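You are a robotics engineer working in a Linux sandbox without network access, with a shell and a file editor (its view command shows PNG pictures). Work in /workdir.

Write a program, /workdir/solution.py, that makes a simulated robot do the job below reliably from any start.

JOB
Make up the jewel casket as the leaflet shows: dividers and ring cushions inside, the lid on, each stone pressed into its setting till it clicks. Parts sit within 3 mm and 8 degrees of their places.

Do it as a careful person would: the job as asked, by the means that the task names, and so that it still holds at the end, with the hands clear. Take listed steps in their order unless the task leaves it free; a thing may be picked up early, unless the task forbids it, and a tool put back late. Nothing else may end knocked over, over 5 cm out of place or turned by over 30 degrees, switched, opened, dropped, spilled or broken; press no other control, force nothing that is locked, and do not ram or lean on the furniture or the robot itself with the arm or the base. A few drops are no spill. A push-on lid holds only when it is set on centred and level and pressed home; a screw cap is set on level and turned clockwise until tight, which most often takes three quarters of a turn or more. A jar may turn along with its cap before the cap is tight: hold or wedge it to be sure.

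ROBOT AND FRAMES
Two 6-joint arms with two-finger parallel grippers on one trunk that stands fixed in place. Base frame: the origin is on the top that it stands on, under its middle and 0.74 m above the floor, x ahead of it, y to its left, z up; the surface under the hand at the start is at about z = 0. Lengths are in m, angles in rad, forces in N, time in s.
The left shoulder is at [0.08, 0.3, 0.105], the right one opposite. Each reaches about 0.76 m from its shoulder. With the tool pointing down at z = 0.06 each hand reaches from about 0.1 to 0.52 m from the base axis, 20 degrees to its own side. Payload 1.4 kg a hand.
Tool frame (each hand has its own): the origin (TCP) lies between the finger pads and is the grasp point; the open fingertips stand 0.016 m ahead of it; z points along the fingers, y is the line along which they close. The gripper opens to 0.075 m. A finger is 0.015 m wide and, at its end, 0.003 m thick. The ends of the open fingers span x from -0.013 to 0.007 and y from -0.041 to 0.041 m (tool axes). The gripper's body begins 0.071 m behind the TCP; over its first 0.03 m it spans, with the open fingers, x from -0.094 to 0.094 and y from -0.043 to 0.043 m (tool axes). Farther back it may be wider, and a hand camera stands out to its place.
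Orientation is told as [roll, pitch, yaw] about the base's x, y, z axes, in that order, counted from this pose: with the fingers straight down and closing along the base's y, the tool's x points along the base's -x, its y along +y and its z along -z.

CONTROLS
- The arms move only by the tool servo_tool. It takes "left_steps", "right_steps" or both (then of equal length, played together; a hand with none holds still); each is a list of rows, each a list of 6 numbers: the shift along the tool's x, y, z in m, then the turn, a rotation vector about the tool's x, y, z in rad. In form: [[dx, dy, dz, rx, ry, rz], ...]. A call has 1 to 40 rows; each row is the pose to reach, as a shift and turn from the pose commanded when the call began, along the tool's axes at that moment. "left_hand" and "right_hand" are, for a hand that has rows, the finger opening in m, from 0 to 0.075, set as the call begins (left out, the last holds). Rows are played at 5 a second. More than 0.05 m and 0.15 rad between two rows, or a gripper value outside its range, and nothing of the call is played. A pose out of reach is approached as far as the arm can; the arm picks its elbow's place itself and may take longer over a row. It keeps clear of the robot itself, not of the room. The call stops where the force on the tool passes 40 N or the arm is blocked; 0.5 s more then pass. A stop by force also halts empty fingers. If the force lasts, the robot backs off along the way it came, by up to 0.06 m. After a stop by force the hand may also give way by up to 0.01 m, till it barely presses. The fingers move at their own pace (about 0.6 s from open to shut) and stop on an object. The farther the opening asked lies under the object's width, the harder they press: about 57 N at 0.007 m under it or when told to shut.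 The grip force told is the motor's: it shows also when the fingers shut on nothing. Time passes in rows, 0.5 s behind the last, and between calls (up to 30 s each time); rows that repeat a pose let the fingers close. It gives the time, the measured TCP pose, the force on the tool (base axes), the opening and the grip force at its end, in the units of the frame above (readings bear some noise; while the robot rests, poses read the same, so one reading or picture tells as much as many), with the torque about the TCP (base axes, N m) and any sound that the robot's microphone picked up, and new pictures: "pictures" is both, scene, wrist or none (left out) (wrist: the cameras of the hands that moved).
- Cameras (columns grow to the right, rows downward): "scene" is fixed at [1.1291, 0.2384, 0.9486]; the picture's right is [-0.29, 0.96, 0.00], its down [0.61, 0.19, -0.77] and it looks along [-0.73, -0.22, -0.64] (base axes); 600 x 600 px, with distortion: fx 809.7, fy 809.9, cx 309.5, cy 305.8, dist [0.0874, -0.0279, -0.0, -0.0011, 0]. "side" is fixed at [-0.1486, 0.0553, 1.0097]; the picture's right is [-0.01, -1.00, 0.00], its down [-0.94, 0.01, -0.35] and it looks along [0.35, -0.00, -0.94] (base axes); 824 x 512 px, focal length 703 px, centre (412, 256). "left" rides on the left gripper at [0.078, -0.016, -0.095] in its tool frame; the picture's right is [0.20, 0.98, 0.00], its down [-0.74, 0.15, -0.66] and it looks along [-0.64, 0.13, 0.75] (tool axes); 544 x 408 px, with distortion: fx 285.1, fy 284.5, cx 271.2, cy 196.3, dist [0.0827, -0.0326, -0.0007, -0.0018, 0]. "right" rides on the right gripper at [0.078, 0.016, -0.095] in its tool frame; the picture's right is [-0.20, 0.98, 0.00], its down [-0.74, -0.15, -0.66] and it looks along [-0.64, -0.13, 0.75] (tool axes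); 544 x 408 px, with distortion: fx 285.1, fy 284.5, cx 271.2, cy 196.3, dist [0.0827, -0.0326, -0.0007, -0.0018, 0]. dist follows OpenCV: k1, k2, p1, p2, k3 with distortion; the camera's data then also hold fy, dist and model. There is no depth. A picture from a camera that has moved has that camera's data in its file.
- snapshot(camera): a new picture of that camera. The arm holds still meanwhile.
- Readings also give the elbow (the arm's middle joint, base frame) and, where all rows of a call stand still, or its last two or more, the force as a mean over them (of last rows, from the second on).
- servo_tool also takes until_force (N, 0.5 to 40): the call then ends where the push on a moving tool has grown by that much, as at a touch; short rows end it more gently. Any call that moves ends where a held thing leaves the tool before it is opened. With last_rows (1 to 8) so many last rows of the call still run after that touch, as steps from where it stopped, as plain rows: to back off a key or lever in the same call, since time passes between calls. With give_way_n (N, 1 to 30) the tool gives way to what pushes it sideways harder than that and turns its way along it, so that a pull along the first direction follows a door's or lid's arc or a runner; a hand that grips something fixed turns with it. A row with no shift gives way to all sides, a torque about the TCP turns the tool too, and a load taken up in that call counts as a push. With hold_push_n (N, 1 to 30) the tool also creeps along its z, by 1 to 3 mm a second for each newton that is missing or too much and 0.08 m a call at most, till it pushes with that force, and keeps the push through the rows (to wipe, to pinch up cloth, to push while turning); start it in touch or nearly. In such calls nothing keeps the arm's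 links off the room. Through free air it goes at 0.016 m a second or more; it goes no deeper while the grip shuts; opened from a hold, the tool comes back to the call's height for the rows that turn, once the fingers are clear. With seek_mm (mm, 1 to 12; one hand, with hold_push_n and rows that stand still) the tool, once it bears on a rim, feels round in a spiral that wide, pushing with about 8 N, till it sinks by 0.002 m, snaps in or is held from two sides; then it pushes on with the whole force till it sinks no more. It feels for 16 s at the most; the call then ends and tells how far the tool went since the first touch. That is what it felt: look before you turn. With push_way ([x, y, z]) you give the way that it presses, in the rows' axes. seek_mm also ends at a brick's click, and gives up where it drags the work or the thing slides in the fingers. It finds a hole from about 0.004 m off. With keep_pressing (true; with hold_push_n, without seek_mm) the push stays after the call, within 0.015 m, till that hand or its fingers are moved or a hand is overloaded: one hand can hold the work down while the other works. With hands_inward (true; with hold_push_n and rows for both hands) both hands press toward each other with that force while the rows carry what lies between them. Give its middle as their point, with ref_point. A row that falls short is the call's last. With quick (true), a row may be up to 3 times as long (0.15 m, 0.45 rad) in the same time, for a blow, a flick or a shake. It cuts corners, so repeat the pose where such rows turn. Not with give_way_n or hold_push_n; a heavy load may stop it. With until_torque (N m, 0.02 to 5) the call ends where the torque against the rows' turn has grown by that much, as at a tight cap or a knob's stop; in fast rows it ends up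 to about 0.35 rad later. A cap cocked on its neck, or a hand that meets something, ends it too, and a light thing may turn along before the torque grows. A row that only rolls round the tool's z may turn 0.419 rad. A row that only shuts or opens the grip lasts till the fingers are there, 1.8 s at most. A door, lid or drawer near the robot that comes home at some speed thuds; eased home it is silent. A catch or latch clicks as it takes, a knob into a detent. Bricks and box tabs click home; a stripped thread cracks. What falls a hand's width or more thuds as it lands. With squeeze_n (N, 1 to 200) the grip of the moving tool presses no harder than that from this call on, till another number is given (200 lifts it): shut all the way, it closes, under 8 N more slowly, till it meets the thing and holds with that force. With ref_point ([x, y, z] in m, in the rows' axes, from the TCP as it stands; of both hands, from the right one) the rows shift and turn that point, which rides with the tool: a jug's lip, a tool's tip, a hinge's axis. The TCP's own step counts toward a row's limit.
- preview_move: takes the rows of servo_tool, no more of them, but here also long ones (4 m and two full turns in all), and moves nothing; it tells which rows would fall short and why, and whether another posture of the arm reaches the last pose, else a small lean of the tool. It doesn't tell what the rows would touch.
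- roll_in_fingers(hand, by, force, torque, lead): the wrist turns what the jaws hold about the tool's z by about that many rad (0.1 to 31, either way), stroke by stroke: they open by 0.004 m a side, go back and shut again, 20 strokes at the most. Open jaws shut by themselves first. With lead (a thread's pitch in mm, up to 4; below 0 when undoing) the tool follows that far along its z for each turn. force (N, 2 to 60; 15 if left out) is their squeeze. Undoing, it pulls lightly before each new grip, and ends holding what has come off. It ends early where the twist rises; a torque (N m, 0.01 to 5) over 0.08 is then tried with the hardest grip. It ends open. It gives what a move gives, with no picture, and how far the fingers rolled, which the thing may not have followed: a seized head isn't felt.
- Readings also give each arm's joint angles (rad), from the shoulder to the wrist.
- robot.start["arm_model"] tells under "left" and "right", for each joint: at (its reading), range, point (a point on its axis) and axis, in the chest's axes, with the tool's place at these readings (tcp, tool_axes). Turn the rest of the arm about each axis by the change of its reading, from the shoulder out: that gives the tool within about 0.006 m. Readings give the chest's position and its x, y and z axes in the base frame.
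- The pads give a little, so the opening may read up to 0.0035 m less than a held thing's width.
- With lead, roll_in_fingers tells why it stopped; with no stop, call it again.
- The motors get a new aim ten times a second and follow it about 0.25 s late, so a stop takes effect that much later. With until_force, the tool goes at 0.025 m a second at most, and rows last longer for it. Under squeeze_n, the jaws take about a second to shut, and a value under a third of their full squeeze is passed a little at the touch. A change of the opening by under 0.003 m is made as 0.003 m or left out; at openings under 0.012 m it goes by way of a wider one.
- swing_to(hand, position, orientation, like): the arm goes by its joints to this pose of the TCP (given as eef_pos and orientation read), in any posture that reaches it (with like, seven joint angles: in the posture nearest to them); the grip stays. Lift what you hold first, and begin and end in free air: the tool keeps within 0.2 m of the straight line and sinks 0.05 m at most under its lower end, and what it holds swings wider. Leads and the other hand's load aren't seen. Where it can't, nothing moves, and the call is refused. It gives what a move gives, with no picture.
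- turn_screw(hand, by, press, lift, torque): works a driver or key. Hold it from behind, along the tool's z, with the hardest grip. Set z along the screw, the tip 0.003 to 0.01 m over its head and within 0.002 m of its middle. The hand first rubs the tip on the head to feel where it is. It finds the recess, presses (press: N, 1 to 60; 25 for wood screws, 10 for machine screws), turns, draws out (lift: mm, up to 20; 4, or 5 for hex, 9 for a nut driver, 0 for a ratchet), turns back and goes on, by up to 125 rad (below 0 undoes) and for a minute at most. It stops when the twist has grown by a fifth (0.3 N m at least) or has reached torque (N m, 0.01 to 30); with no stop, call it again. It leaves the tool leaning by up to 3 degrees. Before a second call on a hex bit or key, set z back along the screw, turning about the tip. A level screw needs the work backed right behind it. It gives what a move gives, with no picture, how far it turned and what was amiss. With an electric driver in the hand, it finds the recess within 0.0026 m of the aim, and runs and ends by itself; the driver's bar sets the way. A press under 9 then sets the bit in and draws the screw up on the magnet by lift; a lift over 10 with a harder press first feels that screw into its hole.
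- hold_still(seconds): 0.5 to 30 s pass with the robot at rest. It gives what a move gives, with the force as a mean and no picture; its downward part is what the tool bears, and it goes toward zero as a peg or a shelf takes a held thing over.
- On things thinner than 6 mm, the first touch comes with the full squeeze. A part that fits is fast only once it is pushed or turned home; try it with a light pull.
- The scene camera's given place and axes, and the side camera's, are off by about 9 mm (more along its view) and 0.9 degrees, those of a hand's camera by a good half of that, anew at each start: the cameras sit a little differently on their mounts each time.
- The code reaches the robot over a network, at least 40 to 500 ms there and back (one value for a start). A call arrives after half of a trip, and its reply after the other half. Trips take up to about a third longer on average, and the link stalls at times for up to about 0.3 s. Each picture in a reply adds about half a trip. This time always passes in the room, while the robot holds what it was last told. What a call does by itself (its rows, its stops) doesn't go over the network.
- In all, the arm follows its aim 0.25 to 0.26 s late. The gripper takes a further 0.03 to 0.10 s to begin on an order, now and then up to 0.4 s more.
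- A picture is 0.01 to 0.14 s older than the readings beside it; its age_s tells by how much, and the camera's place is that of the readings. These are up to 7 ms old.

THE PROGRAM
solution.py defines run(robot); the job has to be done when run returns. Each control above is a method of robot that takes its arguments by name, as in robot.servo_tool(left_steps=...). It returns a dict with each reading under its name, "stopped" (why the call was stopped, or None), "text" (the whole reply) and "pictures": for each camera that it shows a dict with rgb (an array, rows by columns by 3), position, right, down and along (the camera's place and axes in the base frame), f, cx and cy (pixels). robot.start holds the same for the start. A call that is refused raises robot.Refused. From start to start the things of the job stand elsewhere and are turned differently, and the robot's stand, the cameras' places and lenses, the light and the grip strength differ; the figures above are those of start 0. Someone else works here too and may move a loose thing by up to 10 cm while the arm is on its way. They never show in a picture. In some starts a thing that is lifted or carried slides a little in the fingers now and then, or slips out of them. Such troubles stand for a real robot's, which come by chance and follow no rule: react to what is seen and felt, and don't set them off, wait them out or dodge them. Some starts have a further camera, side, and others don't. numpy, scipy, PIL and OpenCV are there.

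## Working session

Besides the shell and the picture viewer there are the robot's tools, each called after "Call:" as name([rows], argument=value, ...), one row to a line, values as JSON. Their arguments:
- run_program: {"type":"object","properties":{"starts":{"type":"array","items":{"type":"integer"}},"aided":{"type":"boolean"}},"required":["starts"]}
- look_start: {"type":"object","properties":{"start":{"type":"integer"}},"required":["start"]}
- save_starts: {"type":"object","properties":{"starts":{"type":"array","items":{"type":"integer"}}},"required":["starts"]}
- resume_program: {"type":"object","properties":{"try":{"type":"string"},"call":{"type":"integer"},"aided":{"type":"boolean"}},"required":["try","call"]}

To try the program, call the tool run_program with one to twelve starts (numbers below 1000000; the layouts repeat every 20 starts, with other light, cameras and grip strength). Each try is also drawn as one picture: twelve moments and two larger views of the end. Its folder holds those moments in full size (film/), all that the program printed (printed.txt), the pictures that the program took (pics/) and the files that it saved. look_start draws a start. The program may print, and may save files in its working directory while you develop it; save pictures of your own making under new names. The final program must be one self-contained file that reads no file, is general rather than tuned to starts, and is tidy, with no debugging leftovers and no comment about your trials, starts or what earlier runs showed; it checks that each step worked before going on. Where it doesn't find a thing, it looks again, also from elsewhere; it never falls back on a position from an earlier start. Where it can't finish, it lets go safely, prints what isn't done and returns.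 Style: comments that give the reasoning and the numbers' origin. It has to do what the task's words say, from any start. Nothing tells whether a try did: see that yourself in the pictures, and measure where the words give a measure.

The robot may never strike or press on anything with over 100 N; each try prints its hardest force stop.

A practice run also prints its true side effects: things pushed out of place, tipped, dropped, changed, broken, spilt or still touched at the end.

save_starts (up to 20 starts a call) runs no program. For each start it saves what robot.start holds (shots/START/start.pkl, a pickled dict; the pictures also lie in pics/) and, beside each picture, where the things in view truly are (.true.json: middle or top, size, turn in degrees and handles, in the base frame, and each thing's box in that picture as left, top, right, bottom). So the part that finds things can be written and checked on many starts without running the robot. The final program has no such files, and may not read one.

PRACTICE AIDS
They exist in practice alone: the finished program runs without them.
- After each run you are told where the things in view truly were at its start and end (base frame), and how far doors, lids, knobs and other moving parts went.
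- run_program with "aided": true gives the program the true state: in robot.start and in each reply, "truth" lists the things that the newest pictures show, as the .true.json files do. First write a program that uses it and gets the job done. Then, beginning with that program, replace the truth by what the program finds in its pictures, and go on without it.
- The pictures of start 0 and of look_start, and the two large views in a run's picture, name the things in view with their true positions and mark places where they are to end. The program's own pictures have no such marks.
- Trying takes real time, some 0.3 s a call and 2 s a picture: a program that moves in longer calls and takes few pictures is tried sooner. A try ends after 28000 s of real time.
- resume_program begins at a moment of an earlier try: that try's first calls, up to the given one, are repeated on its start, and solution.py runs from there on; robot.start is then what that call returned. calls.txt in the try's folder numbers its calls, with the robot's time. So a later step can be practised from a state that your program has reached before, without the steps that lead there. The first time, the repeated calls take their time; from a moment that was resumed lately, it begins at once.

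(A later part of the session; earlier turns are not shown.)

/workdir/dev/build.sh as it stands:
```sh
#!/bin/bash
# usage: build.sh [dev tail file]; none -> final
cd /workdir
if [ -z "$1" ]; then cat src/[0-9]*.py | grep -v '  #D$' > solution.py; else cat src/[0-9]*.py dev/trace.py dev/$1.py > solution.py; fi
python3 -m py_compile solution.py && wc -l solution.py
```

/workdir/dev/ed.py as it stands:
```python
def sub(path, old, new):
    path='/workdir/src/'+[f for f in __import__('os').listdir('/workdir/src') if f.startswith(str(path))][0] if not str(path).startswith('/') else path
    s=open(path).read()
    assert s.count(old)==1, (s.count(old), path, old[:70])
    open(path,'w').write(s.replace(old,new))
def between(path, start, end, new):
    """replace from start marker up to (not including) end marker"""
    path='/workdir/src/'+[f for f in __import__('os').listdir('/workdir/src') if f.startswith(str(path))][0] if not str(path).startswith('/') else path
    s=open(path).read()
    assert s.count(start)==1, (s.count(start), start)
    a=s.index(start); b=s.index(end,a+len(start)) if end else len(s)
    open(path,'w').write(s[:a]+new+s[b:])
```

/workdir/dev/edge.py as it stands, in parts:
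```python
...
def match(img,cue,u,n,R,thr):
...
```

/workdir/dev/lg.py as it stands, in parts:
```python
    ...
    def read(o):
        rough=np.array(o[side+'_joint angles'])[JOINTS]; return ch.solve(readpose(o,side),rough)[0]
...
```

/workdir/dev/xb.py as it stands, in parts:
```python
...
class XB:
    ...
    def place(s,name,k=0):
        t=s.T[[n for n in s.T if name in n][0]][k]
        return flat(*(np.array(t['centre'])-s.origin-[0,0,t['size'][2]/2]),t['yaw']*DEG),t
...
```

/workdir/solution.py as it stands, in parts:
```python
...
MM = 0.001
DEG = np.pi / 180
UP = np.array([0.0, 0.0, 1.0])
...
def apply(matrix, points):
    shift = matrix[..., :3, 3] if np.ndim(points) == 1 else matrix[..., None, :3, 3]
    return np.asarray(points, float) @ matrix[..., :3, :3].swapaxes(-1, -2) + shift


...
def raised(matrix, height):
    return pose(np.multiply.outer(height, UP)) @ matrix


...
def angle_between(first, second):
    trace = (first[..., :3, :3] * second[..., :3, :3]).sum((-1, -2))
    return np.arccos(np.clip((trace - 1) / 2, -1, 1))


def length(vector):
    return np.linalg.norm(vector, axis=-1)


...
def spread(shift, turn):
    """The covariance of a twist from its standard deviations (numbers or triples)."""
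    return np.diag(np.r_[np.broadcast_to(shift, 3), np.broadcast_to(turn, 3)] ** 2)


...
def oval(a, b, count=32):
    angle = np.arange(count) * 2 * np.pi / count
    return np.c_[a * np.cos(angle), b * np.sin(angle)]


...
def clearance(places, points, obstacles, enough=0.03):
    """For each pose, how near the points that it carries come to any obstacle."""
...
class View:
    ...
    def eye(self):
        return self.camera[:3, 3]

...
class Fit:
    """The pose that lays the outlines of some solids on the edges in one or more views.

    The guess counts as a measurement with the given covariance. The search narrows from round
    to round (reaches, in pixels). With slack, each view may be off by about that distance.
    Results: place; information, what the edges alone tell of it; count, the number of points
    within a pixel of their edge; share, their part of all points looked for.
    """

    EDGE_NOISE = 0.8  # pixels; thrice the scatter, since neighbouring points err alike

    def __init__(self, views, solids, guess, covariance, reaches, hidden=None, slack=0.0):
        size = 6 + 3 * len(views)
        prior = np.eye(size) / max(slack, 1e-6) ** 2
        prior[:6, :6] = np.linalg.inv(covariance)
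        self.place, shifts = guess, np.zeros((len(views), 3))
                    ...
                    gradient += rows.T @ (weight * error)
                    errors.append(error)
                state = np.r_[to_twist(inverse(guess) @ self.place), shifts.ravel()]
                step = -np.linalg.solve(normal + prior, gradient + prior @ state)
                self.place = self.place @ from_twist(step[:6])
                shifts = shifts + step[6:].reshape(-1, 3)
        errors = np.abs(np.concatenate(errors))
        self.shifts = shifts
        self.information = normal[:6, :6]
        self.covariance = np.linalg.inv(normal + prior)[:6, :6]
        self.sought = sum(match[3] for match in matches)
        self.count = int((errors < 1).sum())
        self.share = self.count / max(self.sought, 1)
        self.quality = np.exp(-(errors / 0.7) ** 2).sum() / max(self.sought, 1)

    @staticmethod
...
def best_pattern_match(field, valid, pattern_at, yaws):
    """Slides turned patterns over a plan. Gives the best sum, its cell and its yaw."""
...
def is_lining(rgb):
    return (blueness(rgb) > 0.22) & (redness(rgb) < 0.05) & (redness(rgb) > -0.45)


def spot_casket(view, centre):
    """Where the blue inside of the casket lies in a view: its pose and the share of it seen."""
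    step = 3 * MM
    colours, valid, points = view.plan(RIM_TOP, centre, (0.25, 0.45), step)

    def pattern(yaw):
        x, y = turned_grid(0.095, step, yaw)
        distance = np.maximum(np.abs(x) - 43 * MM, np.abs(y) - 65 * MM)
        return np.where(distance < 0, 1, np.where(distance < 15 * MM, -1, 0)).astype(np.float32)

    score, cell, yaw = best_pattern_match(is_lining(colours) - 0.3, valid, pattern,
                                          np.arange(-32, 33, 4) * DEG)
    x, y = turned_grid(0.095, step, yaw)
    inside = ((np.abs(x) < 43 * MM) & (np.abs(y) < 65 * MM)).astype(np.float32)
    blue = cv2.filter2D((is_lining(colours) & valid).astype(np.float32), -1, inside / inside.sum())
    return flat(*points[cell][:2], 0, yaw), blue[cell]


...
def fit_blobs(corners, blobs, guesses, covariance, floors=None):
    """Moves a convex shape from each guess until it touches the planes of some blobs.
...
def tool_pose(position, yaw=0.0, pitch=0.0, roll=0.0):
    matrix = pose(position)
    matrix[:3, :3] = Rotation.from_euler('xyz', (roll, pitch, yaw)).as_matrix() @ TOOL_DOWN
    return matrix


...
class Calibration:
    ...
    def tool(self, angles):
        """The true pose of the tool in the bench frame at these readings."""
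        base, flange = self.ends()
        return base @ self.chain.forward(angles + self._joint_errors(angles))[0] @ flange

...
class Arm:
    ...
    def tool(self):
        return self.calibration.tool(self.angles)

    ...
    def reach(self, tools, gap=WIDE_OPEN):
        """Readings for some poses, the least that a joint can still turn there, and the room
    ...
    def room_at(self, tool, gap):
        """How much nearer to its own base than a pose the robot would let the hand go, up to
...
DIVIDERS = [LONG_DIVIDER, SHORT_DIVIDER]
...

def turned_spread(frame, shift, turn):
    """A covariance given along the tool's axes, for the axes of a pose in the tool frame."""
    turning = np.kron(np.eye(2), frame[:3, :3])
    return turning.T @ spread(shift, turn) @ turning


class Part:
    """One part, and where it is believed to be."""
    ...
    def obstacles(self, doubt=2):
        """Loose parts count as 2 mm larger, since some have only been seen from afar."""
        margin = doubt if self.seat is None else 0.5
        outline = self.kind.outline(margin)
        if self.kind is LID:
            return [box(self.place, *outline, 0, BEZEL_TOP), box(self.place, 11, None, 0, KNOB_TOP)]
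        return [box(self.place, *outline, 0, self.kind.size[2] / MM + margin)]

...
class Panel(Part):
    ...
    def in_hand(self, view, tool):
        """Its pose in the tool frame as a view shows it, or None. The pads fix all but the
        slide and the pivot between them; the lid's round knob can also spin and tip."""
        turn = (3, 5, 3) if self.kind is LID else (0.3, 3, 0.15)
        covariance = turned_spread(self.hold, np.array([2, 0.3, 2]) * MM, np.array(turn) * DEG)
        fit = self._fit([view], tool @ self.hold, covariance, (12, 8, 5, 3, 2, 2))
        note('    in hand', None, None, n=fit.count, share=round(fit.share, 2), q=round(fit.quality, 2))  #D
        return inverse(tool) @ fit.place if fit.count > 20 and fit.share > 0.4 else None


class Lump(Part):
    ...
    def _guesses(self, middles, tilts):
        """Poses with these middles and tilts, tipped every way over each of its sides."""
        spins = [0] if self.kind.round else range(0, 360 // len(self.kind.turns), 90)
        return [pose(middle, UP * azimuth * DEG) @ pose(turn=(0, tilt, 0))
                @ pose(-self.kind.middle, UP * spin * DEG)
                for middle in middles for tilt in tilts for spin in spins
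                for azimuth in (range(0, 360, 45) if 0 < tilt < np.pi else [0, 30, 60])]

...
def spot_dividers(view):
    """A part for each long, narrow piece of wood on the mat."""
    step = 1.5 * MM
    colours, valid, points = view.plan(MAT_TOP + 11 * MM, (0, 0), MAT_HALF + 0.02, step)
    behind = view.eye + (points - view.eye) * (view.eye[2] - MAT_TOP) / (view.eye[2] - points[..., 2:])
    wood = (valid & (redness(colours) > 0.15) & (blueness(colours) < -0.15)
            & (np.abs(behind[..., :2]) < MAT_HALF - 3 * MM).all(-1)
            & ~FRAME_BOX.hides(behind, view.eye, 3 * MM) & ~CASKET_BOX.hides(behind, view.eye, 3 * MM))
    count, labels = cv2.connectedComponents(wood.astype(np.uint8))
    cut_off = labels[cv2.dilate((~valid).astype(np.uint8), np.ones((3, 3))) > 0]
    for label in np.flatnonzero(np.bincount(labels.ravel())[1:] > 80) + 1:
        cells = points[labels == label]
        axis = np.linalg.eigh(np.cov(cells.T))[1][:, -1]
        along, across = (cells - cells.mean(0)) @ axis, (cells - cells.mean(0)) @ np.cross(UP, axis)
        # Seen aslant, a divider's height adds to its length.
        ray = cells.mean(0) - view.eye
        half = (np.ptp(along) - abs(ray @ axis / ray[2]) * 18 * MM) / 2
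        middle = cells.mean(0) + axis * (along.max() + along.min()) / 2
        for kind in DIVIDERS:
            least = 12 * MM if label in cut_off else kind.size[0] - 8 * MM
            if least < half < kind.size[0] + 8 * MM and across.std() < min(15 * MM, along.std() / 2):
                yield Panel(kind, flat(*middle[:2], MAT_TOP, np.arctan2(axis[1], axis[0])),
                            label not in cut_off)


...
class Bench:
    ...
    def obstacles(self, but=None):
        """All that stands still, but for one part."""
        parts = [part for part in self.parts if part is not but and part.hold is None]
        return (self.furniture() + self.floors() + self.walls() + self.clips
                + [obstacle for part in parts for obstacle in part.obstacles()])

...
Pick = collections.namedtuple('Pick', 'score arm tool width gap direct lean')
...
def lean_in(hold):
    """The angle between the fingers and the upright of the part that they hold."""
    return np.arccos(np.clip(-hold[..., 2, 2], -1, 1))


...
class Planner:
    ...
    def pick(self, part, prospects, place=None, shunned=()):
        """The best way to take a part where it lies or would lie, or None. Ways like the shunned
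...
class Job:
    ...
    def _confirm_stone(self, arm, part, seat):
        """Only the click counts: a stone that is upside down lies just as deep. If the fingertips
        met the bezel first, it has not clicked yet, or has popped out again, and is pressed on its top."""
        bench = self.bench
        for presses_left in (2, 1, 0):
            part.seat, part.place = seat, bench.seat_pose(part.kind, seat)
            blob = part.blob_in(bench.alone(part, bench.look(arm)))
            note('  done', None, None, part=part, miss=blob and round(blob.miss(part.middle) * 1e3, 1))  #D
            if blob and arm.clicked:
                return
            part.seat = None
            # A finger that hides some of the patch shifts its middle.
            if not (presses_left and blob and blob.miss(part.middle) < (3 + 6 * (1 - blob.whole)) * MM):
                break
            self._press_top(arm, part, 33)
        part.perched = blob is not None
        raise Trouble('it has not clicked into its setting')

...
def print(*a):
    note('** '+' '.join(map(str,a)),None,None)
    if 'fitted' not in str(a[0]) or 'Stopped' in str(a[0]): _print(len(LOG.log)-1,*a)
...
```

```bash
cd /workdir; cat src/40_arm.py
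```

```text
# ---------------------------------------------------------------- moving an arm

WIDE_OPEN = 0.075
TRAVEL_HEIGHT = 0.115  # the fingertips then pass 2 cm over a stone on the knob of the closed lid
FREE_RADIUS = 0.165  # from the arm's first axis; nearer, a rolling hand may meet the shoulder
LIMIT_MARGIN = 0.025  # rad kept from a joint's end, so that small corrections remain possible
STIFFNESS = np.array([80, 80, 80, 10, 10, 10.0])  # N m per rad, from each joint's give under load
STEP = 2.5 * MM  # a little more than the joints' friction swallows
MOST_LAG = np.r_[3 * MM, 3 * MM, 2.5 * MM, np.full(3, 1.2 * DEG)]  # about 1.5 N and 0.2 N m
RUBBING_LAG = MOST_LAG * (3, 3, 1, 1, 1, 1)


class Trouble(Exception):
    """A step did not work out; the text says what was seen or felt."""


class Slip(Trouble):
    """The held part has left the fingers."""


def between(start, end, share):
    """The pose at this share of the straight way from one pose to another."""
    return start @ from_twist(np.multiply.outer(share, to_twist(inverse(start) @ end)))


class Arm:
    """One arm with its hand and camera. Its poses are the true ones, in the bench frame."""

    def __init__(self, robot, side):
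        self.robot, self.side = robot, side
        self.chain = Chain(robot.start['arm_model'][side], np.array(robot.start['chest position']))
        self.calibration = Calibration(self.chain)
        self.reply = robot.start
        self.angles = self._read_angles()
        self.aim = self.angles  # where the arm would be if nothing held it back
        self.thrust = np.zeros(6)  # the part of the aim that is meant as a push
        self.heard = ''
        self.fell_short = False
        self.load = None  # the part in the fingers
        self.load_gap = 0.0  # the opening at which they closed on it
        picture = robot.start['pictures'][side]
        axes = np.column_stack([picture[key] for key in ('right', 'down', 'along')])
        camera = pose(picture['position'], Rotation.from_matrix(axes).as_rotvec())
        self.mount = inverse(self.chain.forward(self.angles)[0]) @ camera
        self.stated_lens = self.mount[:3, 3]
        self.mount_doubt = spread(np.array([6, 5, 9]) * MM, 0.35 * DEG)
        self.mount_views = []
        self.gain = np.ones(3)
        self.placed = False  # whether it knows where the bench is
        view = View(picture, self.gain)
        self._calibrate_mount(view)
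        # The fingers serve as a grey card until the mat is found.
        view.camera = self.mount
        fingers = view.without([solid.corners for solid in finger_solids(self.gap)[:4]], 0).blocked
        self.gain = FINGER_COLOUR / np.median(view.rgb[cv2.erode(fingers, np.ones((5, 5))) > 0], axis=0)

    def _read_angles(self):
        """The joint angles behind the read pose, which has more digits than they have."""
        roll, pitch, yaw = self.reply[self.side + '_orientation']
        rough = np.array(self.reply[self.side + '_joint angles'])[JOINTS]
        read = tool_pose(self.reply[self.side + '_eef_pos'], yaw, pitch, roll)
        exact, found = self.chain.solve(read, rough)
        return exact if found else rough

    @property
    def tool(self):
        return self.calibration.tool(self.angles)

    @property
    def gap(self):
        return self.reply[self.side + '_finger_gap']

    @property
    def clicked(self):
        """Whether a stone has snapped into its setting, and has not popped out again since."""
        return self.heard.rfind('snap') > self.heard.rfind('pop')

    @property
    def foot(self):
        """Where the arm's first axis stands."""
        return apply(self.calibration.ends()[0], self.chain.points[0]) * (1, 1, 0)

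    def hand(self, gap=WIDE_OPEN):
        return np.vstack([hand_points(gap), HAND_CAMERA + self.mount[:3, 3]])

    # ------------------------------------------------------------ postures

    def reach(self, tools, gap=WIDE_OPEN):
        """Readings for some poses, the least that a joint can still turn there, and the room
        between the hand and either arm."""
        angles, margins = self.calibration.angles_for(tools)
        room = self.chain.apart(angles)
        near = (margins > 0) & (length((tools[:, :3, 3] - self.foot)[:, :2]) < 0.24)
        own = self.chain.room(angles[near], hand_points(gap), self.stated_lens)
        room[near] = np.minimum(room[near], own)
        return angles, margins, room

    def room_at(self, tool, gap):
        """How much nearer to its own base than a pose the robot would let the hand go, up to
        4 mm. Where the estimate leaves a doubt, the robot is asked. Its preview takes the present
        sag and opening of the hand, so it only tells from near by and with about that gap."""
        outs = np.array([60, 50, 40, 30, 20, 12, 8, 4, 0, -4]) * MM
        if (length(tool[:3, 3] - self.tool[:3, 3]) > 0.12 or abs(self.gap - gap) > 0.013
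                or self.reach(tool[None], gap)[2][0] > 0.016):
            return -outs[-1]
        outward = unit((tool[:3, 3] - self.foot) * (1, 1, 0))
        approach = pose(np.outer(outs, outward) + np.outer(np.maximum(1.7 * outs - 0.03, 0), UP)) @ tool
        stations = [self.posture(self._station(place)) for place in (self.tool, tool)]
        places = self.chain.forward(np.vstack([self.angles, np.linspace(*stations, 4),
                                               self.calibration.angles_for(approach)[0]]))[0]
        rows = to_twist(inverse(places[0]) @ places[1:])
        text = self.robot.preview_move(**{self.side + '_steps': rows.tolist()})['text']
        short = re.search(r'\(row (\d+):.*?short by ([\d.]+) m', text)
        note('      preview', None, None, az=round((yaw_of(tool @ pose(turn=(0, np.pi, 0))) / DEG) % 360), rp=np.round(Rotation.from_matrix(tool[:3, :3] @ TOOL_DOWN).as_euler('xyz', degrees=True)), short=short and short.groups())  #D
        if short is None:
            return -outs[-1]
        return (self.gap - gap) / 2 - outs[max(int(short[1]) - 5, 0)] - float(short[2])

    def posture(self, target, margin=LIMIT_MARGIN):
        """Readings for a pose, or for the nearest with the same TCP. The wrist's pitch ends at
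        88 degrees, so high or far away the fingers have to point outward."""
        axis = unit(np.cross(target[:3, 3] - self.foot, UP))
        leans = np.arange(0, 70, 2)[:, None] * DEG
        leaning = pose(target[:3, 3], axis * leans) @ pose(-target[:3, 3]) @ target
        angles, margins = self.calibration.angles_for(leaning)
        low, high = self.calibration.limits()
        angles[:, 5] = np.clip(angles[:, 5], low[5] + 0.03, high[5] - 0.03)
        usable = (margins != -1) & (self.calibration.margin(angles) > margin)
        if not usable.any():
            raise Trouble(f'the {self.side} arm cannot reach that far')
        return angles[usable.argmax()]

    def aim_at(self, point, distance, roll=0.0):
        """Readings that point the fingers at a point from this far, as upright as possible, or
        None. The camera's clearest view is of what lies that way."""
        outward = point - self.foot
        leans = np.arange(0, 55, 5)[:, None] * DEG
        tools = (pose(point, unit(np.cross(outward, UP)) * leans)
                 @ tool_pose(UP * distance, np.arctan2(outward[1], outward[0]) + roll))
        angles, margins, room = self.reach(tools)
        usable = (margins > LIMIT_MARGIN) & (room > 0) & (tools[:, 2, 3] > TRAVEL_HEIGHT - 5 * MM)
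        return angles[usable.argmax()] if usable.any() else None

    def _joint_steps(self, start, end, stride):
        """Even steps between two postures, short enough for servo_tool's 0.05 m and 0.15 rad."""
        probes = self.chain.forward(np.linspace(start, end, 9))[0]
        moves = to_twist(inverse(probes[:-1]) @ probes[1:])
        count = 8 * max(length(moves[:, :3]).max() / stride, length(moves[:, 3:]).max() / 0.13)
        return list(np.linspace(start, end, int(count) + 2)[1:])

    def _route(self, stations):
        """Readings that lead by the joints through some postures without sagging on the way."""
        path = [self.angles]
        for station in stations:
            for step in self._joint_steps(path[-1], station, 0.1):
                place = self.calibration.tool(step)
                sagging = TRAVEL_HEIGHT - 5 * MM - place[2, 3]
                lifted = self.posture(raised(place, sagging)) if sagging > 0 else step
                path += self._joint_steps(path[-1], lifted, 0.035)
        return path[1:]

    # ------------------------------------------------------------ calls to the robot

    def _take_in(self, reply):
        self.reply, before = reply, self.angles
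        self.angles = self._read_angles()
        self.calibration.travel(self.angles - before)
        self.heard += str(reply.get('heard') or '')
        emptied = 'left the tool' in str(reply['stopped'])  # may come a call after the gap shows it
        self.fell_short = emptied or any('out of reach' in key for key in reply)
        if reply['stopped'] or self.fell_short:  # the command then ends where the arm does
            self.aim, self.thrust = self.angles, np.zeros(6)
        if self.load is not None and (emptied or self.gap < self.load_gap / 2):
            self.unload()
            raise Slip('it slipped out of the fingers')
        if reply['stopped'] and not emptied:
            raise Trouble(f'the {self.side} arm was {reply["stopped"]}')

    def unload(self):
        """Notes that the fingers no longer hold their part, and gives it."""
        part, self.load = self.load, None
        part.place, part.hold = self.tool @ part.hold, None
        part.seen_from, part.perched = np.inf, False
        return part

    def rest(self):
        self._take_in(self.robot.hold_still(seconds=0.5))

    def send(self, rows, gap=None, **options):
        """One call of servo_tool."""
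        options[self.side + '_steps'] = np.asarray(rows, float).tolist()
        if gap is not None:
            options[self.side + '_hand'] = float(np.clip(gap, 0, WIDE_OPEN))
        self._take_in(self.robot.servo_tool(**options))

    def set_gap(self, gap, **options):
        """Moves the fingers and waits for them at rest, since the arm trembles during rows."""
        self.send(np.zeros((1, 6)), gap, **options)
        for _ in range(5):
            before = self.gap
            self.rest()
            note('      gap', None, None, want=round(gap * 1e3, 1), before=round(before * 1e3, 1), now=round(self.gap * 1e3, 1))  #D
            if abs(self.gap - before) < 0.3 * MM:
                break

    def _follow(self, path, **options):
        """Plays a list of joint readings. Rows count from the last command."""
        for first in range(0, len(path), 20):
            steps = np.array(path[first:first + 20])
            origin = inverse(self.chain.forward(self.aim)[0])
            self.aim = steps[-1]
            self.send(to_twist(origin @ self.chain.forward(steps)[0]), **options)
            if self.fell_short:
                note('  short', None, None, text=self.reply['text'].split('arm can: ')[-1][:130])  #D
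                break

    def _fly(self, path, **options):
        """In free air the rows are counted from the read pose, which cancels the sag so far."""
        self.aim, self.thrust = self.angles + self.thrust, np.zeros(6)
        self._follow(path, **options)

    # ------------------------------------------------------------ through free air

    def move(self, target, stride=0.015, **options):
        """Goes straight to a pose, with the fingers leaning where the reach requires it."""
        start, path = self.tool, [self.angles]
        count = int(length(target[:3, 3] - start[:3, 3]) / stride) + 1
        for place in between(start, target, np.arange(1, count) / count):
            with contextlib.suppress(Trouble):  # the joints' own way bridges such a stretch
                path += self._joint_steps(path[-1], self.posture(place, 0.003), 1.3 * stride)
        path += self._joint_steps(path[-1], self.posture(target, 0.003), 1.3 * stride)
        self._fly(path[1:], **options)

    def _station(self, place):
        """The nearest pose at which the hand can swing and roll freely."""
        outward = (place[:3, 3] - self.foot) * (1, 1, 0)
        return pose(unit(outward) * max(FREE_RADIUS - length(outward), 0)
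                    + UP * max(TRAVEL_HEIGHT - place[2, 3], 0)) @ place

    def rise(self):
        station = self._station(self.tool)
        shift = station[:3, 3] - self.tool[:3, 3]
        if length(shift[:2]) > 4 * MM and self.tool[2, 3] < 0.045:  # still among the parts
            self.move(raised(self.tool, 20 * MM))
        if length(shift) > 4 * MM:
            self.move(station, stride=0.02)
            if self.fell_short:  # the shoulder overhangs the hand
                self.move(pose(shift * (0.4, 0.4, 0)) @ self.tool)
                self.move(station, stride=0.02)

    def swing(self, angles, obstacles, **options):
        """Goes to a posture above all that lies on the bench. The joints' own way is an arc; if
        that comes near something tall, the hand goes by a point nearer to the shoulder."""
        self.rise()
        hand = self.hand()
        halfway = self.calibration.tool((self.angles + angles) / 2)
        inward = unit((self.foot - halfway[:3, 3]) * (1, 1, 0))
        routes = []
        for detour in (0, 0.04, 0.08, -0.05):
            via = self._station(pose(inward * detour + UP * 0.02) @ halfway)
            with contextlib.suppress(Trouble):
                path = self._route([self.posture(via), angles] if detour else [angles])
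                room = clearance(self.calibration.tool(np.array(path)), hand, obstacles)
                routes.append((room.min(), path))
                if room.min() > min(0.015, room[0], room[-1]) - MM:
                    break
        if not routes:
            raise Trouble(f'the {self.side} arm finds no way there')
        self._fly(max(routes, key=lambda route: route[0])[1], **options)

    def travel(self, target, obstacles, **options):
        """Goes to a pose from above."""
        self.swing(self.posture(self._station(target)), obstacles, **options)
        self.move(target, stride=0.02)

    # ------------------------------------------------------------ in and near touch

    def creep(self, target, force=0.0, most_lag=MOST_LAG):
        """A small, exact move that is safe in touch, with a downward push in N.

        Friction leaves the arm short of its aim, so that lag is added to the next aim; but only
        up to a limit, lest the push on whatever blocks the way add up. The push itself comes
        from aiming each joint as far ahead as its stiffness needs for its share of the force.
        """
        slope = self.chain.jacobian(self.angles)[1]
        lag = np.clip(slope @ (self.aim - self.thrust - self.angles), -most_lag, most_lag)
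        angles, margin = self.calibration.angles_for(target, self.angles)
        if margin < -0.03:
            raise Trouble(f'the {self.side} arm cannot reach that far')
        self.thrust = -force * slope[2] / STIFFNESS
        aim = angles + np.linalg.solve(slope, lag) + self.thrust
        self._follow(self._joint_steps(self.aim, aim, 0.012))

    def ease(self):
        """Takes every push back; else the hand would spring as soon as the fingers open."""
        path = self._joint_steps(self.aim, self.angles, 0.012)
        self.thrust = np.zeros(6)
        self._follow(path)

    def lower(self, target, feel=(), push=1.0):
        """Goes down to a pose in small steps. As no joint reverses on the way, the tool keeps
        within 0.3 mm of the line. Where it comes to bear on something, it adds the push (N), and
        then rubs toward each shift in feel until it sinks again. Gives the height that is left."""
        shifts, aside, stalls = iter(feel), np.zeros(3), 0
        left = lowest = self.tool[2, 3] - target[2, 3]
        for _ in range(150):
            if left < 0.5 * MM or (stalls >= 2 and left < 1.2 * MM):
                break
            if stalls > 1 and stalls % 3 == 1:
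                aside = next(shifts, None)
                if aside is None:
                    break
            step = np.clip(0.6 * left, MM, STEP)  # a joint that sticks jumps by two steps later
            self.creep(pose(aside + UP * max(left - step, 0)) @ target, push * (stalls >= 2),
                       RUBBING_LAG if stalls >= 4 else MOST_LAG)
            left = self.tool[2, 3] - target[2, 3]
            note('      lower', self, target, sunk=round((lowest - left) * 1e3, 1), aside=aside * 1e3)  #D
            stalls = 0 if lowest - left > step / 4 else stalls + 1
            lowest = min(lowest, left)
            if stalls == 0 and aside.any():
                aside = (self.tool[:3, 3] - target[:3, 3]) * (1, 1, 0)
        return left

    # ------------------------------------------------------------ the camera

    def _view(self, picture, tool, gap):
        view = View(picture, self.gain)
        view.camera = tool @ self.mount
        hand = [solid.corners for solid in finger_solids(gap)] + [HAND_FACE]
        return view.without([apply(tool, corners) for corners in hand], 3)

    def picture(self):
        """A view from the hand's camera, posed as the calibration expects."""
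        self.rest()
        picture = self.robot.snapshot(camera=self.side)['pictures'][self.side]
        self._calibrate_mount(View(picture, self.gain))
        return self._view(picture, self.tool, self.gap)

    def blank_view(self):
        """The geometry of a view with open fingers, in the tool frame, for planning."""
        return self._view(self.robot.start['pictures'][self.side], np.eye(4), WIDE_OPEN)

    def _calibrate_mount(self, view):
        """The camera sits up to 2 cm off its stated place; the empty fingers show where. That is
        too far for one search, so the first fit starts from all round. A few more views, at
        other openings, then fix the place to about 0.1 mm."""
        opening = round(self.gap, 2)
        if self.load is not None or self.gap < 0.015 or self.mount_views.count(opening) >= 2:
            return
        view.camera = self.mount

        def fit_from(guess, reaches):
            return Fit([view], finger_solids(self.gap), guess, self.mount_doubt, reaches,
                       hidden_on_fingers)

        guess = np.eye(4)
        if not self.mount_views:
            shifts = np.array(list(itertools.product((-8, 0, 8), (-6, 0, 6), (-13, 0, 13)))) * MM
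            guess = max((fit_from(pose(shift), (20, 10, 4)) for shift in shifts),
                        key=lambda fit: fit.quality).place
        fit = fit_from(guess, (5, 3, 2, 2))
        note('    mount', None, None, side=self.side, share=round(fit.share, 2), at=(inverse(fit.place) @ self.mount)[:3, 3] * 1e3)  #D
        if fit.share > 0.65:
            self.mount, self.mount_doubt = inverse(fit.place) @ self.mount, fit.covariance
            self.mount_views.append(opening)

    def balance_colours(self, view):
        """Scales the colour channels so that the mat always looks the same, whatever the light."""
        colours, valid, points = view.plan(MAT_TOP, (0, 0), MAT_HALF - 0.01, 4 * MM)
        valid &= (np.abs(points[..., :2]) > (0.065, 0.09)).any(-1) & is_mat(colours)
        if valid.sum() > 100:
            change = MAT_COLOUR / np.median(colours[valid], axis=0)
            self.gain = self.gain * change
            view.rgb *= change.astype(np.float32)
```

```bash
cd /workdir; bash dev/build.sh; awk 'length>108 {print FILENAME": "FNR": "length": "$0}' solution.py; grep -n "note(\|#D\|print(" solution.py; python3 - <<'E'
import ast,re,collections
src=open('/workdir/solution.py').read()
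t=ast.parse(src)
names=collections.Counter(re.findall(r'[A-Za-z_][A-Za-z_0-9]*',src))
defs=set()
for n in ast.walk(t):
    if isinstance(n,(ast.FunctionDef,ast.ClassDef)): defs.add(n.name)
    if isinstance(n,ast.Name) and isinstance(n.ctx,ast.Store): defs.add(n.id)
    if isinstance(n,ast.Attribute) and isinstance(n.ctx,ast.Store): defs.add(n.attr)
    if isinstance(n,ast.arg): defs.add(n.arg)
print([d for d in defs if names[d]<2])
# attributes stored but never loaded
st={n.attr for n in ast.walk(t) if isinstance(n,ast.Attribute) and isinstance(n.ctx,ast.Store)}
ld={n.attr for n in ast.walk(t) if isinstance(n,ast.Attribute) and isinstance(n.ctx,ast.Load)}
print('attrs never read',st-ld)
# locals never read
for f in ast.walk(t):
    if isinstance(f,ast.FunctionDef):
        s={n.id for n in ast.walk(f) if isinstance(n,ast.Name) and isinstance(n.ctx,ast.Store)}|{a.arg for a in f.args.args}
        l={n.id for n in ast.walk(f) if isinstance(n,ast.Name) and isinstance(n.ctx,ast.Load)}
        if s-l-{'_','self'}: print(f.name,s-l-{'_','self'})
E
```

```text
2535 solution.py
solution.py: 1318: 109:             rolls = (6, 12) if above else (12, 22) if lean % 18 == 0 else ()  # more would slide off the dome
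solution.py: 2081: 109:             picks += [Pick(scores[k], arm, tools[k], width, width + spare, direct[k], lean_in(poses[own[k]]))
solution.py: 2092: 113:             score = pick.score + np.interp(pick.arm.room_at(pick.tool, pick.gap) / MM, (-3, 3), (-8, 0), -np.inf)
solution.py: 2140: 111:                     options.append((scores[k] + good + 0.2 * min(pick.score - 3 * pick.direct, 0.5), tools[k]))
solution.py: 2189: 118: ALL_ROUND = [np.r_[way, 0] for radius in (1.2, 2.5) for way in oval(radius, radius, 8)[[0, 4, 2, 6, 1, 5, 3, 7]] * MM]
solution.py: 2335: 110:             others = [thing for other in self.bench.parts if other is not part for thing in other.obstacles()]
2216:                    print(f'{kind.name}: fitted')
2221:                print(f'{kind.name}: {trouble}')
2377:                print(f'{part.kind.name}: {trouble}')
2529:        print(f'Stopped, because {trouble}. Not fitted: {", ".join(job.undone())}.')
2535:        print(f'The hands could not withdraw fully, because {trouble}.')
['run']
attrs never read {'information'}
hidden_on_fingers {'solid', 'eye'}
spot_casket {'score'}
spot_dividers {'count'}
locate {'neighbours'}
```

```bash
cd /workdir; grep -n "information" dev/*.py | head; python3 - <<'E'
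import sys; sys.path.insert(0,'dev')
from ed import *
sub('20',"""    Results: place; information, what the edges alone tell of it; count, the number of points
    within a pixel of their edge; share, their part of all points looked for.
""","""    Results: place, with its covariance; count, the number of points within a pixel of their edge;
    share, their part of all points looked for; quality, the same weighted by how near they are.
""")
sub('20',"""        self.information = normal[:6, :6]
""","")
sub('20',"""        self.sought = sum(match[3] for match in matches)
        self.count = int((errors < 1).sum())
        self.share = self.count / max(self.sought, 1)
        self.quality = np.exp(-(errors / 0.7) ** 2).sum() / max(self.sought, 1)
""","""        sought = max(sum(match[3] for match in matches), 1)
        self.count = int((errors < 1).sum())
        self.share = self.count / sought
        self.quality = np.exp(-(errors / 0.7) ** 2).sum() / sought
""")
sub('20',"""    score, cell, yaw = best_pattern_match(is_lining(colours) - 0.3, valid, pattern,
                                          np.arange(-32, 33, 4) * DEG)""","""    _, cell, yaw = best_pattern_match(is_lining(colours) - 0.3, valid, pattern,
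                                      np.arange(-32, 33, 4) * DEG)""")
sub('50',"    count, labels = cv2.connectedComponents(wood.astype(np.uint8))","    labels = cv2.connectedComponents(wood.astype(np.uint8))[1]")
sub('50',"""            rolls = (6, 12) if above else (12, 22) if lean % 18 == 0 else ()  # more would slide off the dome
""","""            # Rolled any further, a pad would slide off the dome.
            rolls = (6, 12) if above else (12, 22) if lean % 18 == 0 else ()
""")
sub('70',"""            picks += [Pick(scores[k], arm, tools[k], width, width + spare, direct[k], lean_in(poses[own[k]]))
""","""            leans = lean_in(poses[own])
            picks += [Pick(scores[k], arm, tools[k], width, width + spare, direct[k], leans[k])
""")
sub('70',"""            score = pick.score + np.interp(pick.arm.room_at(pick.tool, pick.gap) / MM, (-3, 3), (-8, 0), -np.inf)
""","""            room = pick.arm.room_at(pick.tool, pick.gap)
            score = pick.score + np.interp(room / MM, (-3, 3), (-8, 0), -np.inf)
""")
sub('70',"""                    options.append((scores[k] + good + 0.2 * min(pick.score - 3 * pick.direct, 0.5), tools[k]))
""","""                    ease = min(pick.score - 3 * pick.direct, 0.5)
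                    options.append((scores[k] + good + 0.2 * ease, tools[k]))
""")
sub('80',"""ALL_ROUND = [np.r_[way, 0] for radius in (1.2, 2.5) for way in oval(radius, radius, 8)[[0, 4, 2, 6, 1, 5, 3, 7]] * MM]
""","""ALL_ROUND = [np.r_[way, 0] * MM for radius in (1.2, 2.5)  # shifts to feel by, in opposite pairs
             for way in oval(radius, radius, 8)[[0, 4, 2, 6, 1, 5, 3, 7]]]
""")
sub('80',"""            others = [thing for other in self.bench.parts if other is not part for thing in other.obstacles()]
""","""            others = [thing for other in self.bench.parts if other is not part
                      for thing in other.obstacles()]
""")
sub('50','''def turned_spread(frame, shift, turn):
    """A covariance given along the tool's axes, for the axes of a pose in the tool frame."""
    turning = np.kron(np.eye(2), frame[:3, :3])
    return turning.T @ spread(shift, turn) @ turning


''','')
sub('50',"""        covariance = turned_spread(self.hold, np.array([2, 0.3, 2]) * MM, np.array(turn) * DEG)
""","""        axes = np.kron(np.eye(2), self.hold[:3, :3])  # from its own axes to the tool's
        covariance = axes.T @ spread(np.array([2, 0.3, 2]) * MM, np.array(turn) * DEG) @ axes
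""")
E
grep -n "sought" src/*.py dev/trace.py; bash dev/build.sh; awk 'length>104 {print FNR": "length": "$0}' solution.py
```

```text
src/20_vision.py:149:    found, sought = [], 0
src/20_vision.py:168:        sought += len(points)
src/20_vision.py:171:    return (*(np.concatenate(column) for column in zip(*found)), sought)
src/20_vision.py:211:        sought = max(sum(match[3] for match in matches), 1)
src/20_vision.py:213:        self.share = self.count / sought
src/20_vision.py:214:        self.quality = np.exp(-(errors / 0.7) ** 2).sum() / sought
2535 solution.py
1570: 108:         fits = [fit_blobs(kind.corners, blobs, self._guesses(middles, tilts), spread(5 * MM, turn), heights)
1571: 105:                 for tilts, turn in ((kind.rests, (0.002, 0.002, 0.5)), (np.array([30, 140]) * DEG, 0.4))]
1913: 106:                 if angles is not None and clearance(arm.calibration.tool(angles), hand, furniture) > 0.02:
2005: 107:             margins, room = np.minimum(*(arm.reach(raised(tools[index], up), gap)[1:] for up in (0, lead)))
2049: 105:         fine = [k for k, grip_ in enumerate(grips) if not grip_.rough and lean_in(grip_.pose) < 25 * DEG]
2148: 107:         top, along = apply(part.place, UP * part.kind.size[2]), part.place[:3, 0] * (part.kind in DIVIDERS)
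2150: 107:                           for yaw in np.arange(0, 360, 15) * DEG for pitch in np.arange(-24, 25, 6) * DEG])
2478: 107:         if length(part.place[:3, 3] - seat[:3, 3]) > 2.5 * MM or angle_between(part.place, seat) > 2 * DEG:
2484: 107:         met the bezel first, it has not clicked yet, or has popped out again, and is pressed on its top."""
```

```bash
cd /workdir; python3 - <<'E'
import sys; sys.path.insert(0,'dev')
from ed import *
sub('50',"""        fits = [fit_blobs(kind.corners, blobs, self._guesses(middles, tilts), spread(5 * MM, turn), heights)
                for tilts, turn in ((kind.rests, (0.002, 0.002, 0.5)), (np.array([30, 140]) * DEG, 0.4))]
""","""        at_rest = kind.rests, spread(5 * MM, (0.002, 0.002, 0.5))  # may only turn about the upright
        leaning = np.array([30, 140]) * DEG, spread(5 * MM, 0.4)
        fits = [fit_blobs(kind.corners, blobs, self._guesses(middles, tilts), covariance, heights)
                for tilts, covariance in (at_rest, leaning)]
""")
sub('60',"""                if angles is not None and clearance(arm.calibration.tool(angles), hand, furniture) > 0.02:
                    view = copy.copy(blank)
                    view.camera = arm.calibration.tool(angles) @ arm.mount
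                    yield arm, angles, view
""","""                tool = None if angles is None else arm.calibration.tool(angles)
                if tool is not None and clearance(tool, hand, furniture) > 0.02:
                    view = copy.copy(blank)
                    view.camera = tool @ arm.mount
                    yield arm, angles, view
""")
sub('70',"""            margins, room = np.minimum(*(arm.reach(raised(tools[index], up), gap)[1:] for up in (0, lead)))
""","""            margins, room = np.minimum(*(arm.reach(raised(tools[index], up), gap)[1:]
                                         for up in (0, lead)))
""")
sub('70',"""        fine = [k for k, grip_ in enumerate(grips) if not grip_.rough and lean_in(grip_.pose) < 25 * DEG]
""","""        fine = [k for k, way in enumerate(grips) if not way.rough and lean_in(way.pose) < 25 * DEG]
""")
sub('70',"""        top, along = apply(part.place, UP * part.kind.size[2]), part.place[:3, 0] * (part.kind in DIVIDERS)
        tools = np.array([tool_pose(top + along * side * MM, yaw, pitch) for side in (-11, 11)
                          for yaw in np.arange(0, 360, 15) * DEG for pitch in np.arange(-24, 25, 6) * DEG])
""","""        top = apply(part.place, UP * part.kind.size[2])
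        along = part.place[:3, 0] * (part.kind in DIVIDERS)
        tools = np.array([tool_pose(top + along * side * MM, yaw * DEG, pitch * DEG) for side in (-11, 11)
                          for yaw in range(0, 360, 15) for pitch in range(-24, 25, 6)])
""")
sub('70',"""        tools = np.array([tool_pose(top + along * side * MM, yaw * DEG, pitch * DEG) for side in (-11, 11)
                          for yaw in range(0, 360, 15) for pitch in range(-24, 25, 6)])
""","""        tools = np.array([tool_pose(top + along * side * MM, yaw * DEG, pitch * DEG)
                          for side in (-11, 11) for yaw in range(0, 360, 15)
                          for pitch in range(-24, 25, 6)])
""")
sub('80',"""        if length(part.place[:3, 3] - seat[:3, 3]) > 2.5 * MM or angle_between(part.place, seat) > 2 * DEG:
""","""        if length((part.place - seat)[:3, 3]) > 2.5 * MM or angle_between(part.place, seat) > 2 * DEG:
""")
sub('80','''        """Only the click counts: a stone that is upside down lies just as deep. If the fingertips
        met the bezel first, it has not clicked yet, or has popped out again, and is pressed on its top."""
''','''        """Only the click counts: a stone that is upside down lies just as deep. If the fingertips
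        met the bezel first, the stone has not clicked yet, or has popped out again. It is then
        pressed on its top."""
''')
E
bash dev/build.sh; awk 'length>104 {print FNR": "length": "$0}' solution.py; cp solution.py tmp/final_v2.py; rm -rf tmp/src_v2; cp -r src tmp/src_v2
```

```text
2542 solution.py
```

Call:
run_program(starts=[241])

```text
start 241: the program ran to its end; ended at 1112 s after 888 calls; force stops 0; side effects: none; picture: runs/043_start241/film.png
truly, at the start (base frame, m): long divider middle [0.23, 0.102, 0.023], turned -90.0 degrees; short divider middle [0.325, 0.037, 0.023], turned 0.0 degrees; short divider middle [0.325, 0.092, 0.023], turned 0.0 degrees; ring cushion middle [0.248, 0.209, 0.022], turned 103.0 degrees; ring cushion middle [0.299, 0.134, 0.022], turned -121.0 degrees; casket lid middle [0.377, -0.273, 0.027], turned -90.0 degrees; round turquoise stone middle [0.247, -0.084, 0.019], turned -97.0 degrees; round turquoise stone middle [0.24, -0.032, 0.019], turned 163.0 degrees; round turquoise stone middle [0.246, -0.38, 0.019], turned -165.0 degrees; round turquoise stone middle [0.295, -0.283, 0.019], turned 122.0 degrees; oval carnelian stone middle [0.163, -0.336, 0.007], turned -80.0 degrees; oval carnelian stone middle [0.209, -0.396, 0.019], turned -52.0 degrees; square lapis stone middle [0.298, -0.193, 0.019], turned -177.0 degrees; square lapis stone middle [0.404, -0.365, 0.019], turned 179.0 degrees; round amethyst stone middle [0.299, -0.237, 0.019], turned 136.0 degrees; casket leaflet middle [0.572, -0.146, 0.133], turned -93.0 degrees
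truly, at the end (base frame, m): long divider middle [0.315, -0.098, 0.027], turned -90.0 degrees; short divider middle [0.315, -0.121, 0.027], turned 0.0 degrees; short divider middle [0.315, -0.076, 0.027], turned 0.0 degrees; ring cushion middle [0.335, -0.099, 0.026], turned -90.0 degrees; casket lid middle [0.315, -0.098, 0.055], turned -90.0 degrees; round turquoise stone middle [0.286, -0.048, 0.056], turned -29.0 degrees; round turquoise stone middle [0.344, -0.149, 0.056], turned -93.0 degrees; round turquoise stone middle [0.344, -0.049, 0.056], turned -73.0 degrees; round turquoise stone middle [0.286, -0.148, 0.056], turned -149.0 degrees; oval carnelian stone middle [0.285, -0.098, 0.056], turned 88.0 degrees; oval carnelian stone middle [0.345, -0.099, 0.056], turned 89.0 degrees; square lapis stone middle [0.315, -0.134, 0.056], turned -90.0 degrees; square lapis stone middle [0.315, -0.062, 0.056], turned 180.0 degrees; round amethyst stone middle [0.315, -0.098, 0.074], turned -164.0 degrees; casket body middle [0.315, -0.098, 0.029], turned -90.0 degrees; casket board middle [0.315, -0.098, 0.011], turned -90.0 degrees
long divider: fitted
short divider: fitted
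short divider: fitted
cushion: it is no longer where it was
cushion: fitted
cushion: fitted
lid: fitted
turquoise: fitted
turquoise: fitted
turquoise: fitted
turquoise: fitted
carnelian: fitted
carnelian: fitted
lapis: fitted
lapis: fitted
amethyst: fitted
```

```bash
cd /workdir; cmp solution.py tmp/final_v2.py && echo same; ls runs/043_start241 runs/043_start241/film; ls runs/043_start241/pics | wc -l
```

```text
same
runs/043_start241:
calls.txt
film
film.png
pics
printed.txt
solution.py

runs/043_start241/film:
00_0s.png
01_36s.png
02_96s.png
03_134s.png
04_190s.png
05_263s.png
06_398s.png
07_546s.png
08_673s.png
09_791s.png
10_972s.png
11_1112s.png
190
```

View /workdir/runs/043_start241/film.png

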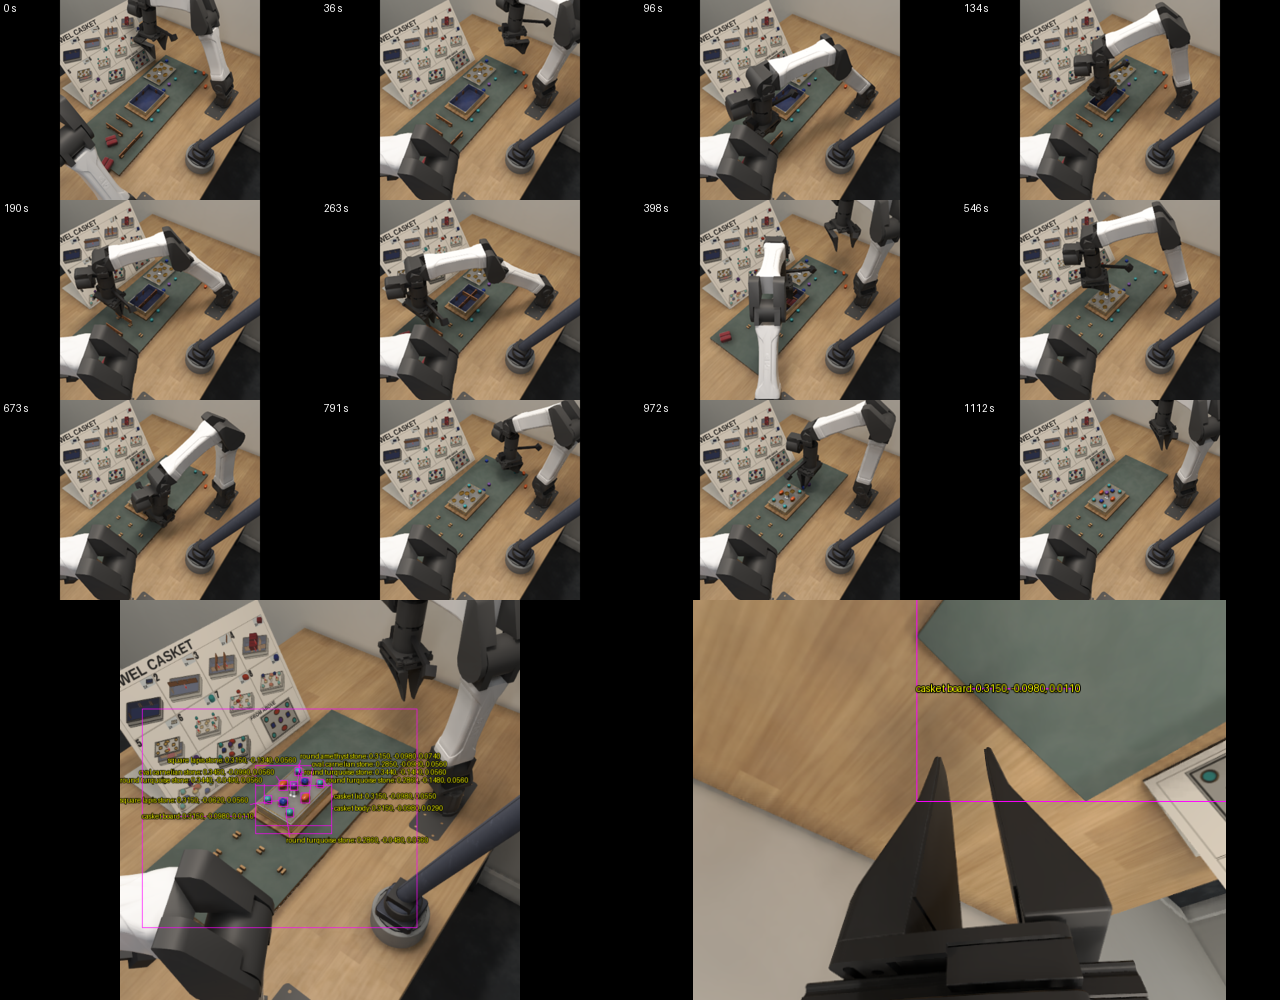

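```bash
cd /workdir; ls dev; ls runs/043_start241/pics | head -8; head -5 runs/043_start241/calls.txt; cat dev/pics.py
```

```text
ba.py
blocked.py
build.sh
cals.py
common.py
data.py
dry.py
e1.py
ed.py
edge.py
err2.py
errm.py
explib.py
fing.py
fric.py
full.py
geo.py
jt.py
kin0.py
lg.py
lim.py
loc.py
logtail.py
mont.py
pics.py
poses.py
press.py
replay.py
selfc.py
selffit.py
slid.py
slid2.py
slips.py
snaps.py
spots.py
tr.sh
trace.py
verdict.py
x.py
x1.py
x10.py
x2.py
x3.py
x4.py
x5.py
x6.py
x7.py
x8.py
x9.py
xb.py
000_left.json
000_left.png
000_right.json
000_right.png
000_scene.json
000_scene.png
000_side.json
000_side.png
1 5.5 s servo_tool
2 6.7 s hold_still
3 6.8 s snapshot
4 10.8 s servo_tool
5 11.7 s servo_tool
from lg import *
# pics.py RUN cols scale crop(x0,y0,x1,y1|-) idx...   (believed parts drawn when env O=1)
L,V,O=load_log(sys.argv[1]);ims=[];s=float(sys.argv[3]);c=(0,0,544,408) if sys.argv[4]=='-' else eval(sys.argv[4])
for i in map(int,sys.argv[5:]):
    v=view_of(L,V,i); items=[]
    if os.environ.get('O') and i in V: items=[([Solid(KINDS[n].corners,'')],p) for n,p,h,se in V[i]['parts']]
    ims.append(overlay(v,items,s,c,text=i))
mont(ims,'/workdir/tmp/m.png',int(sys.argv[2]))
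```

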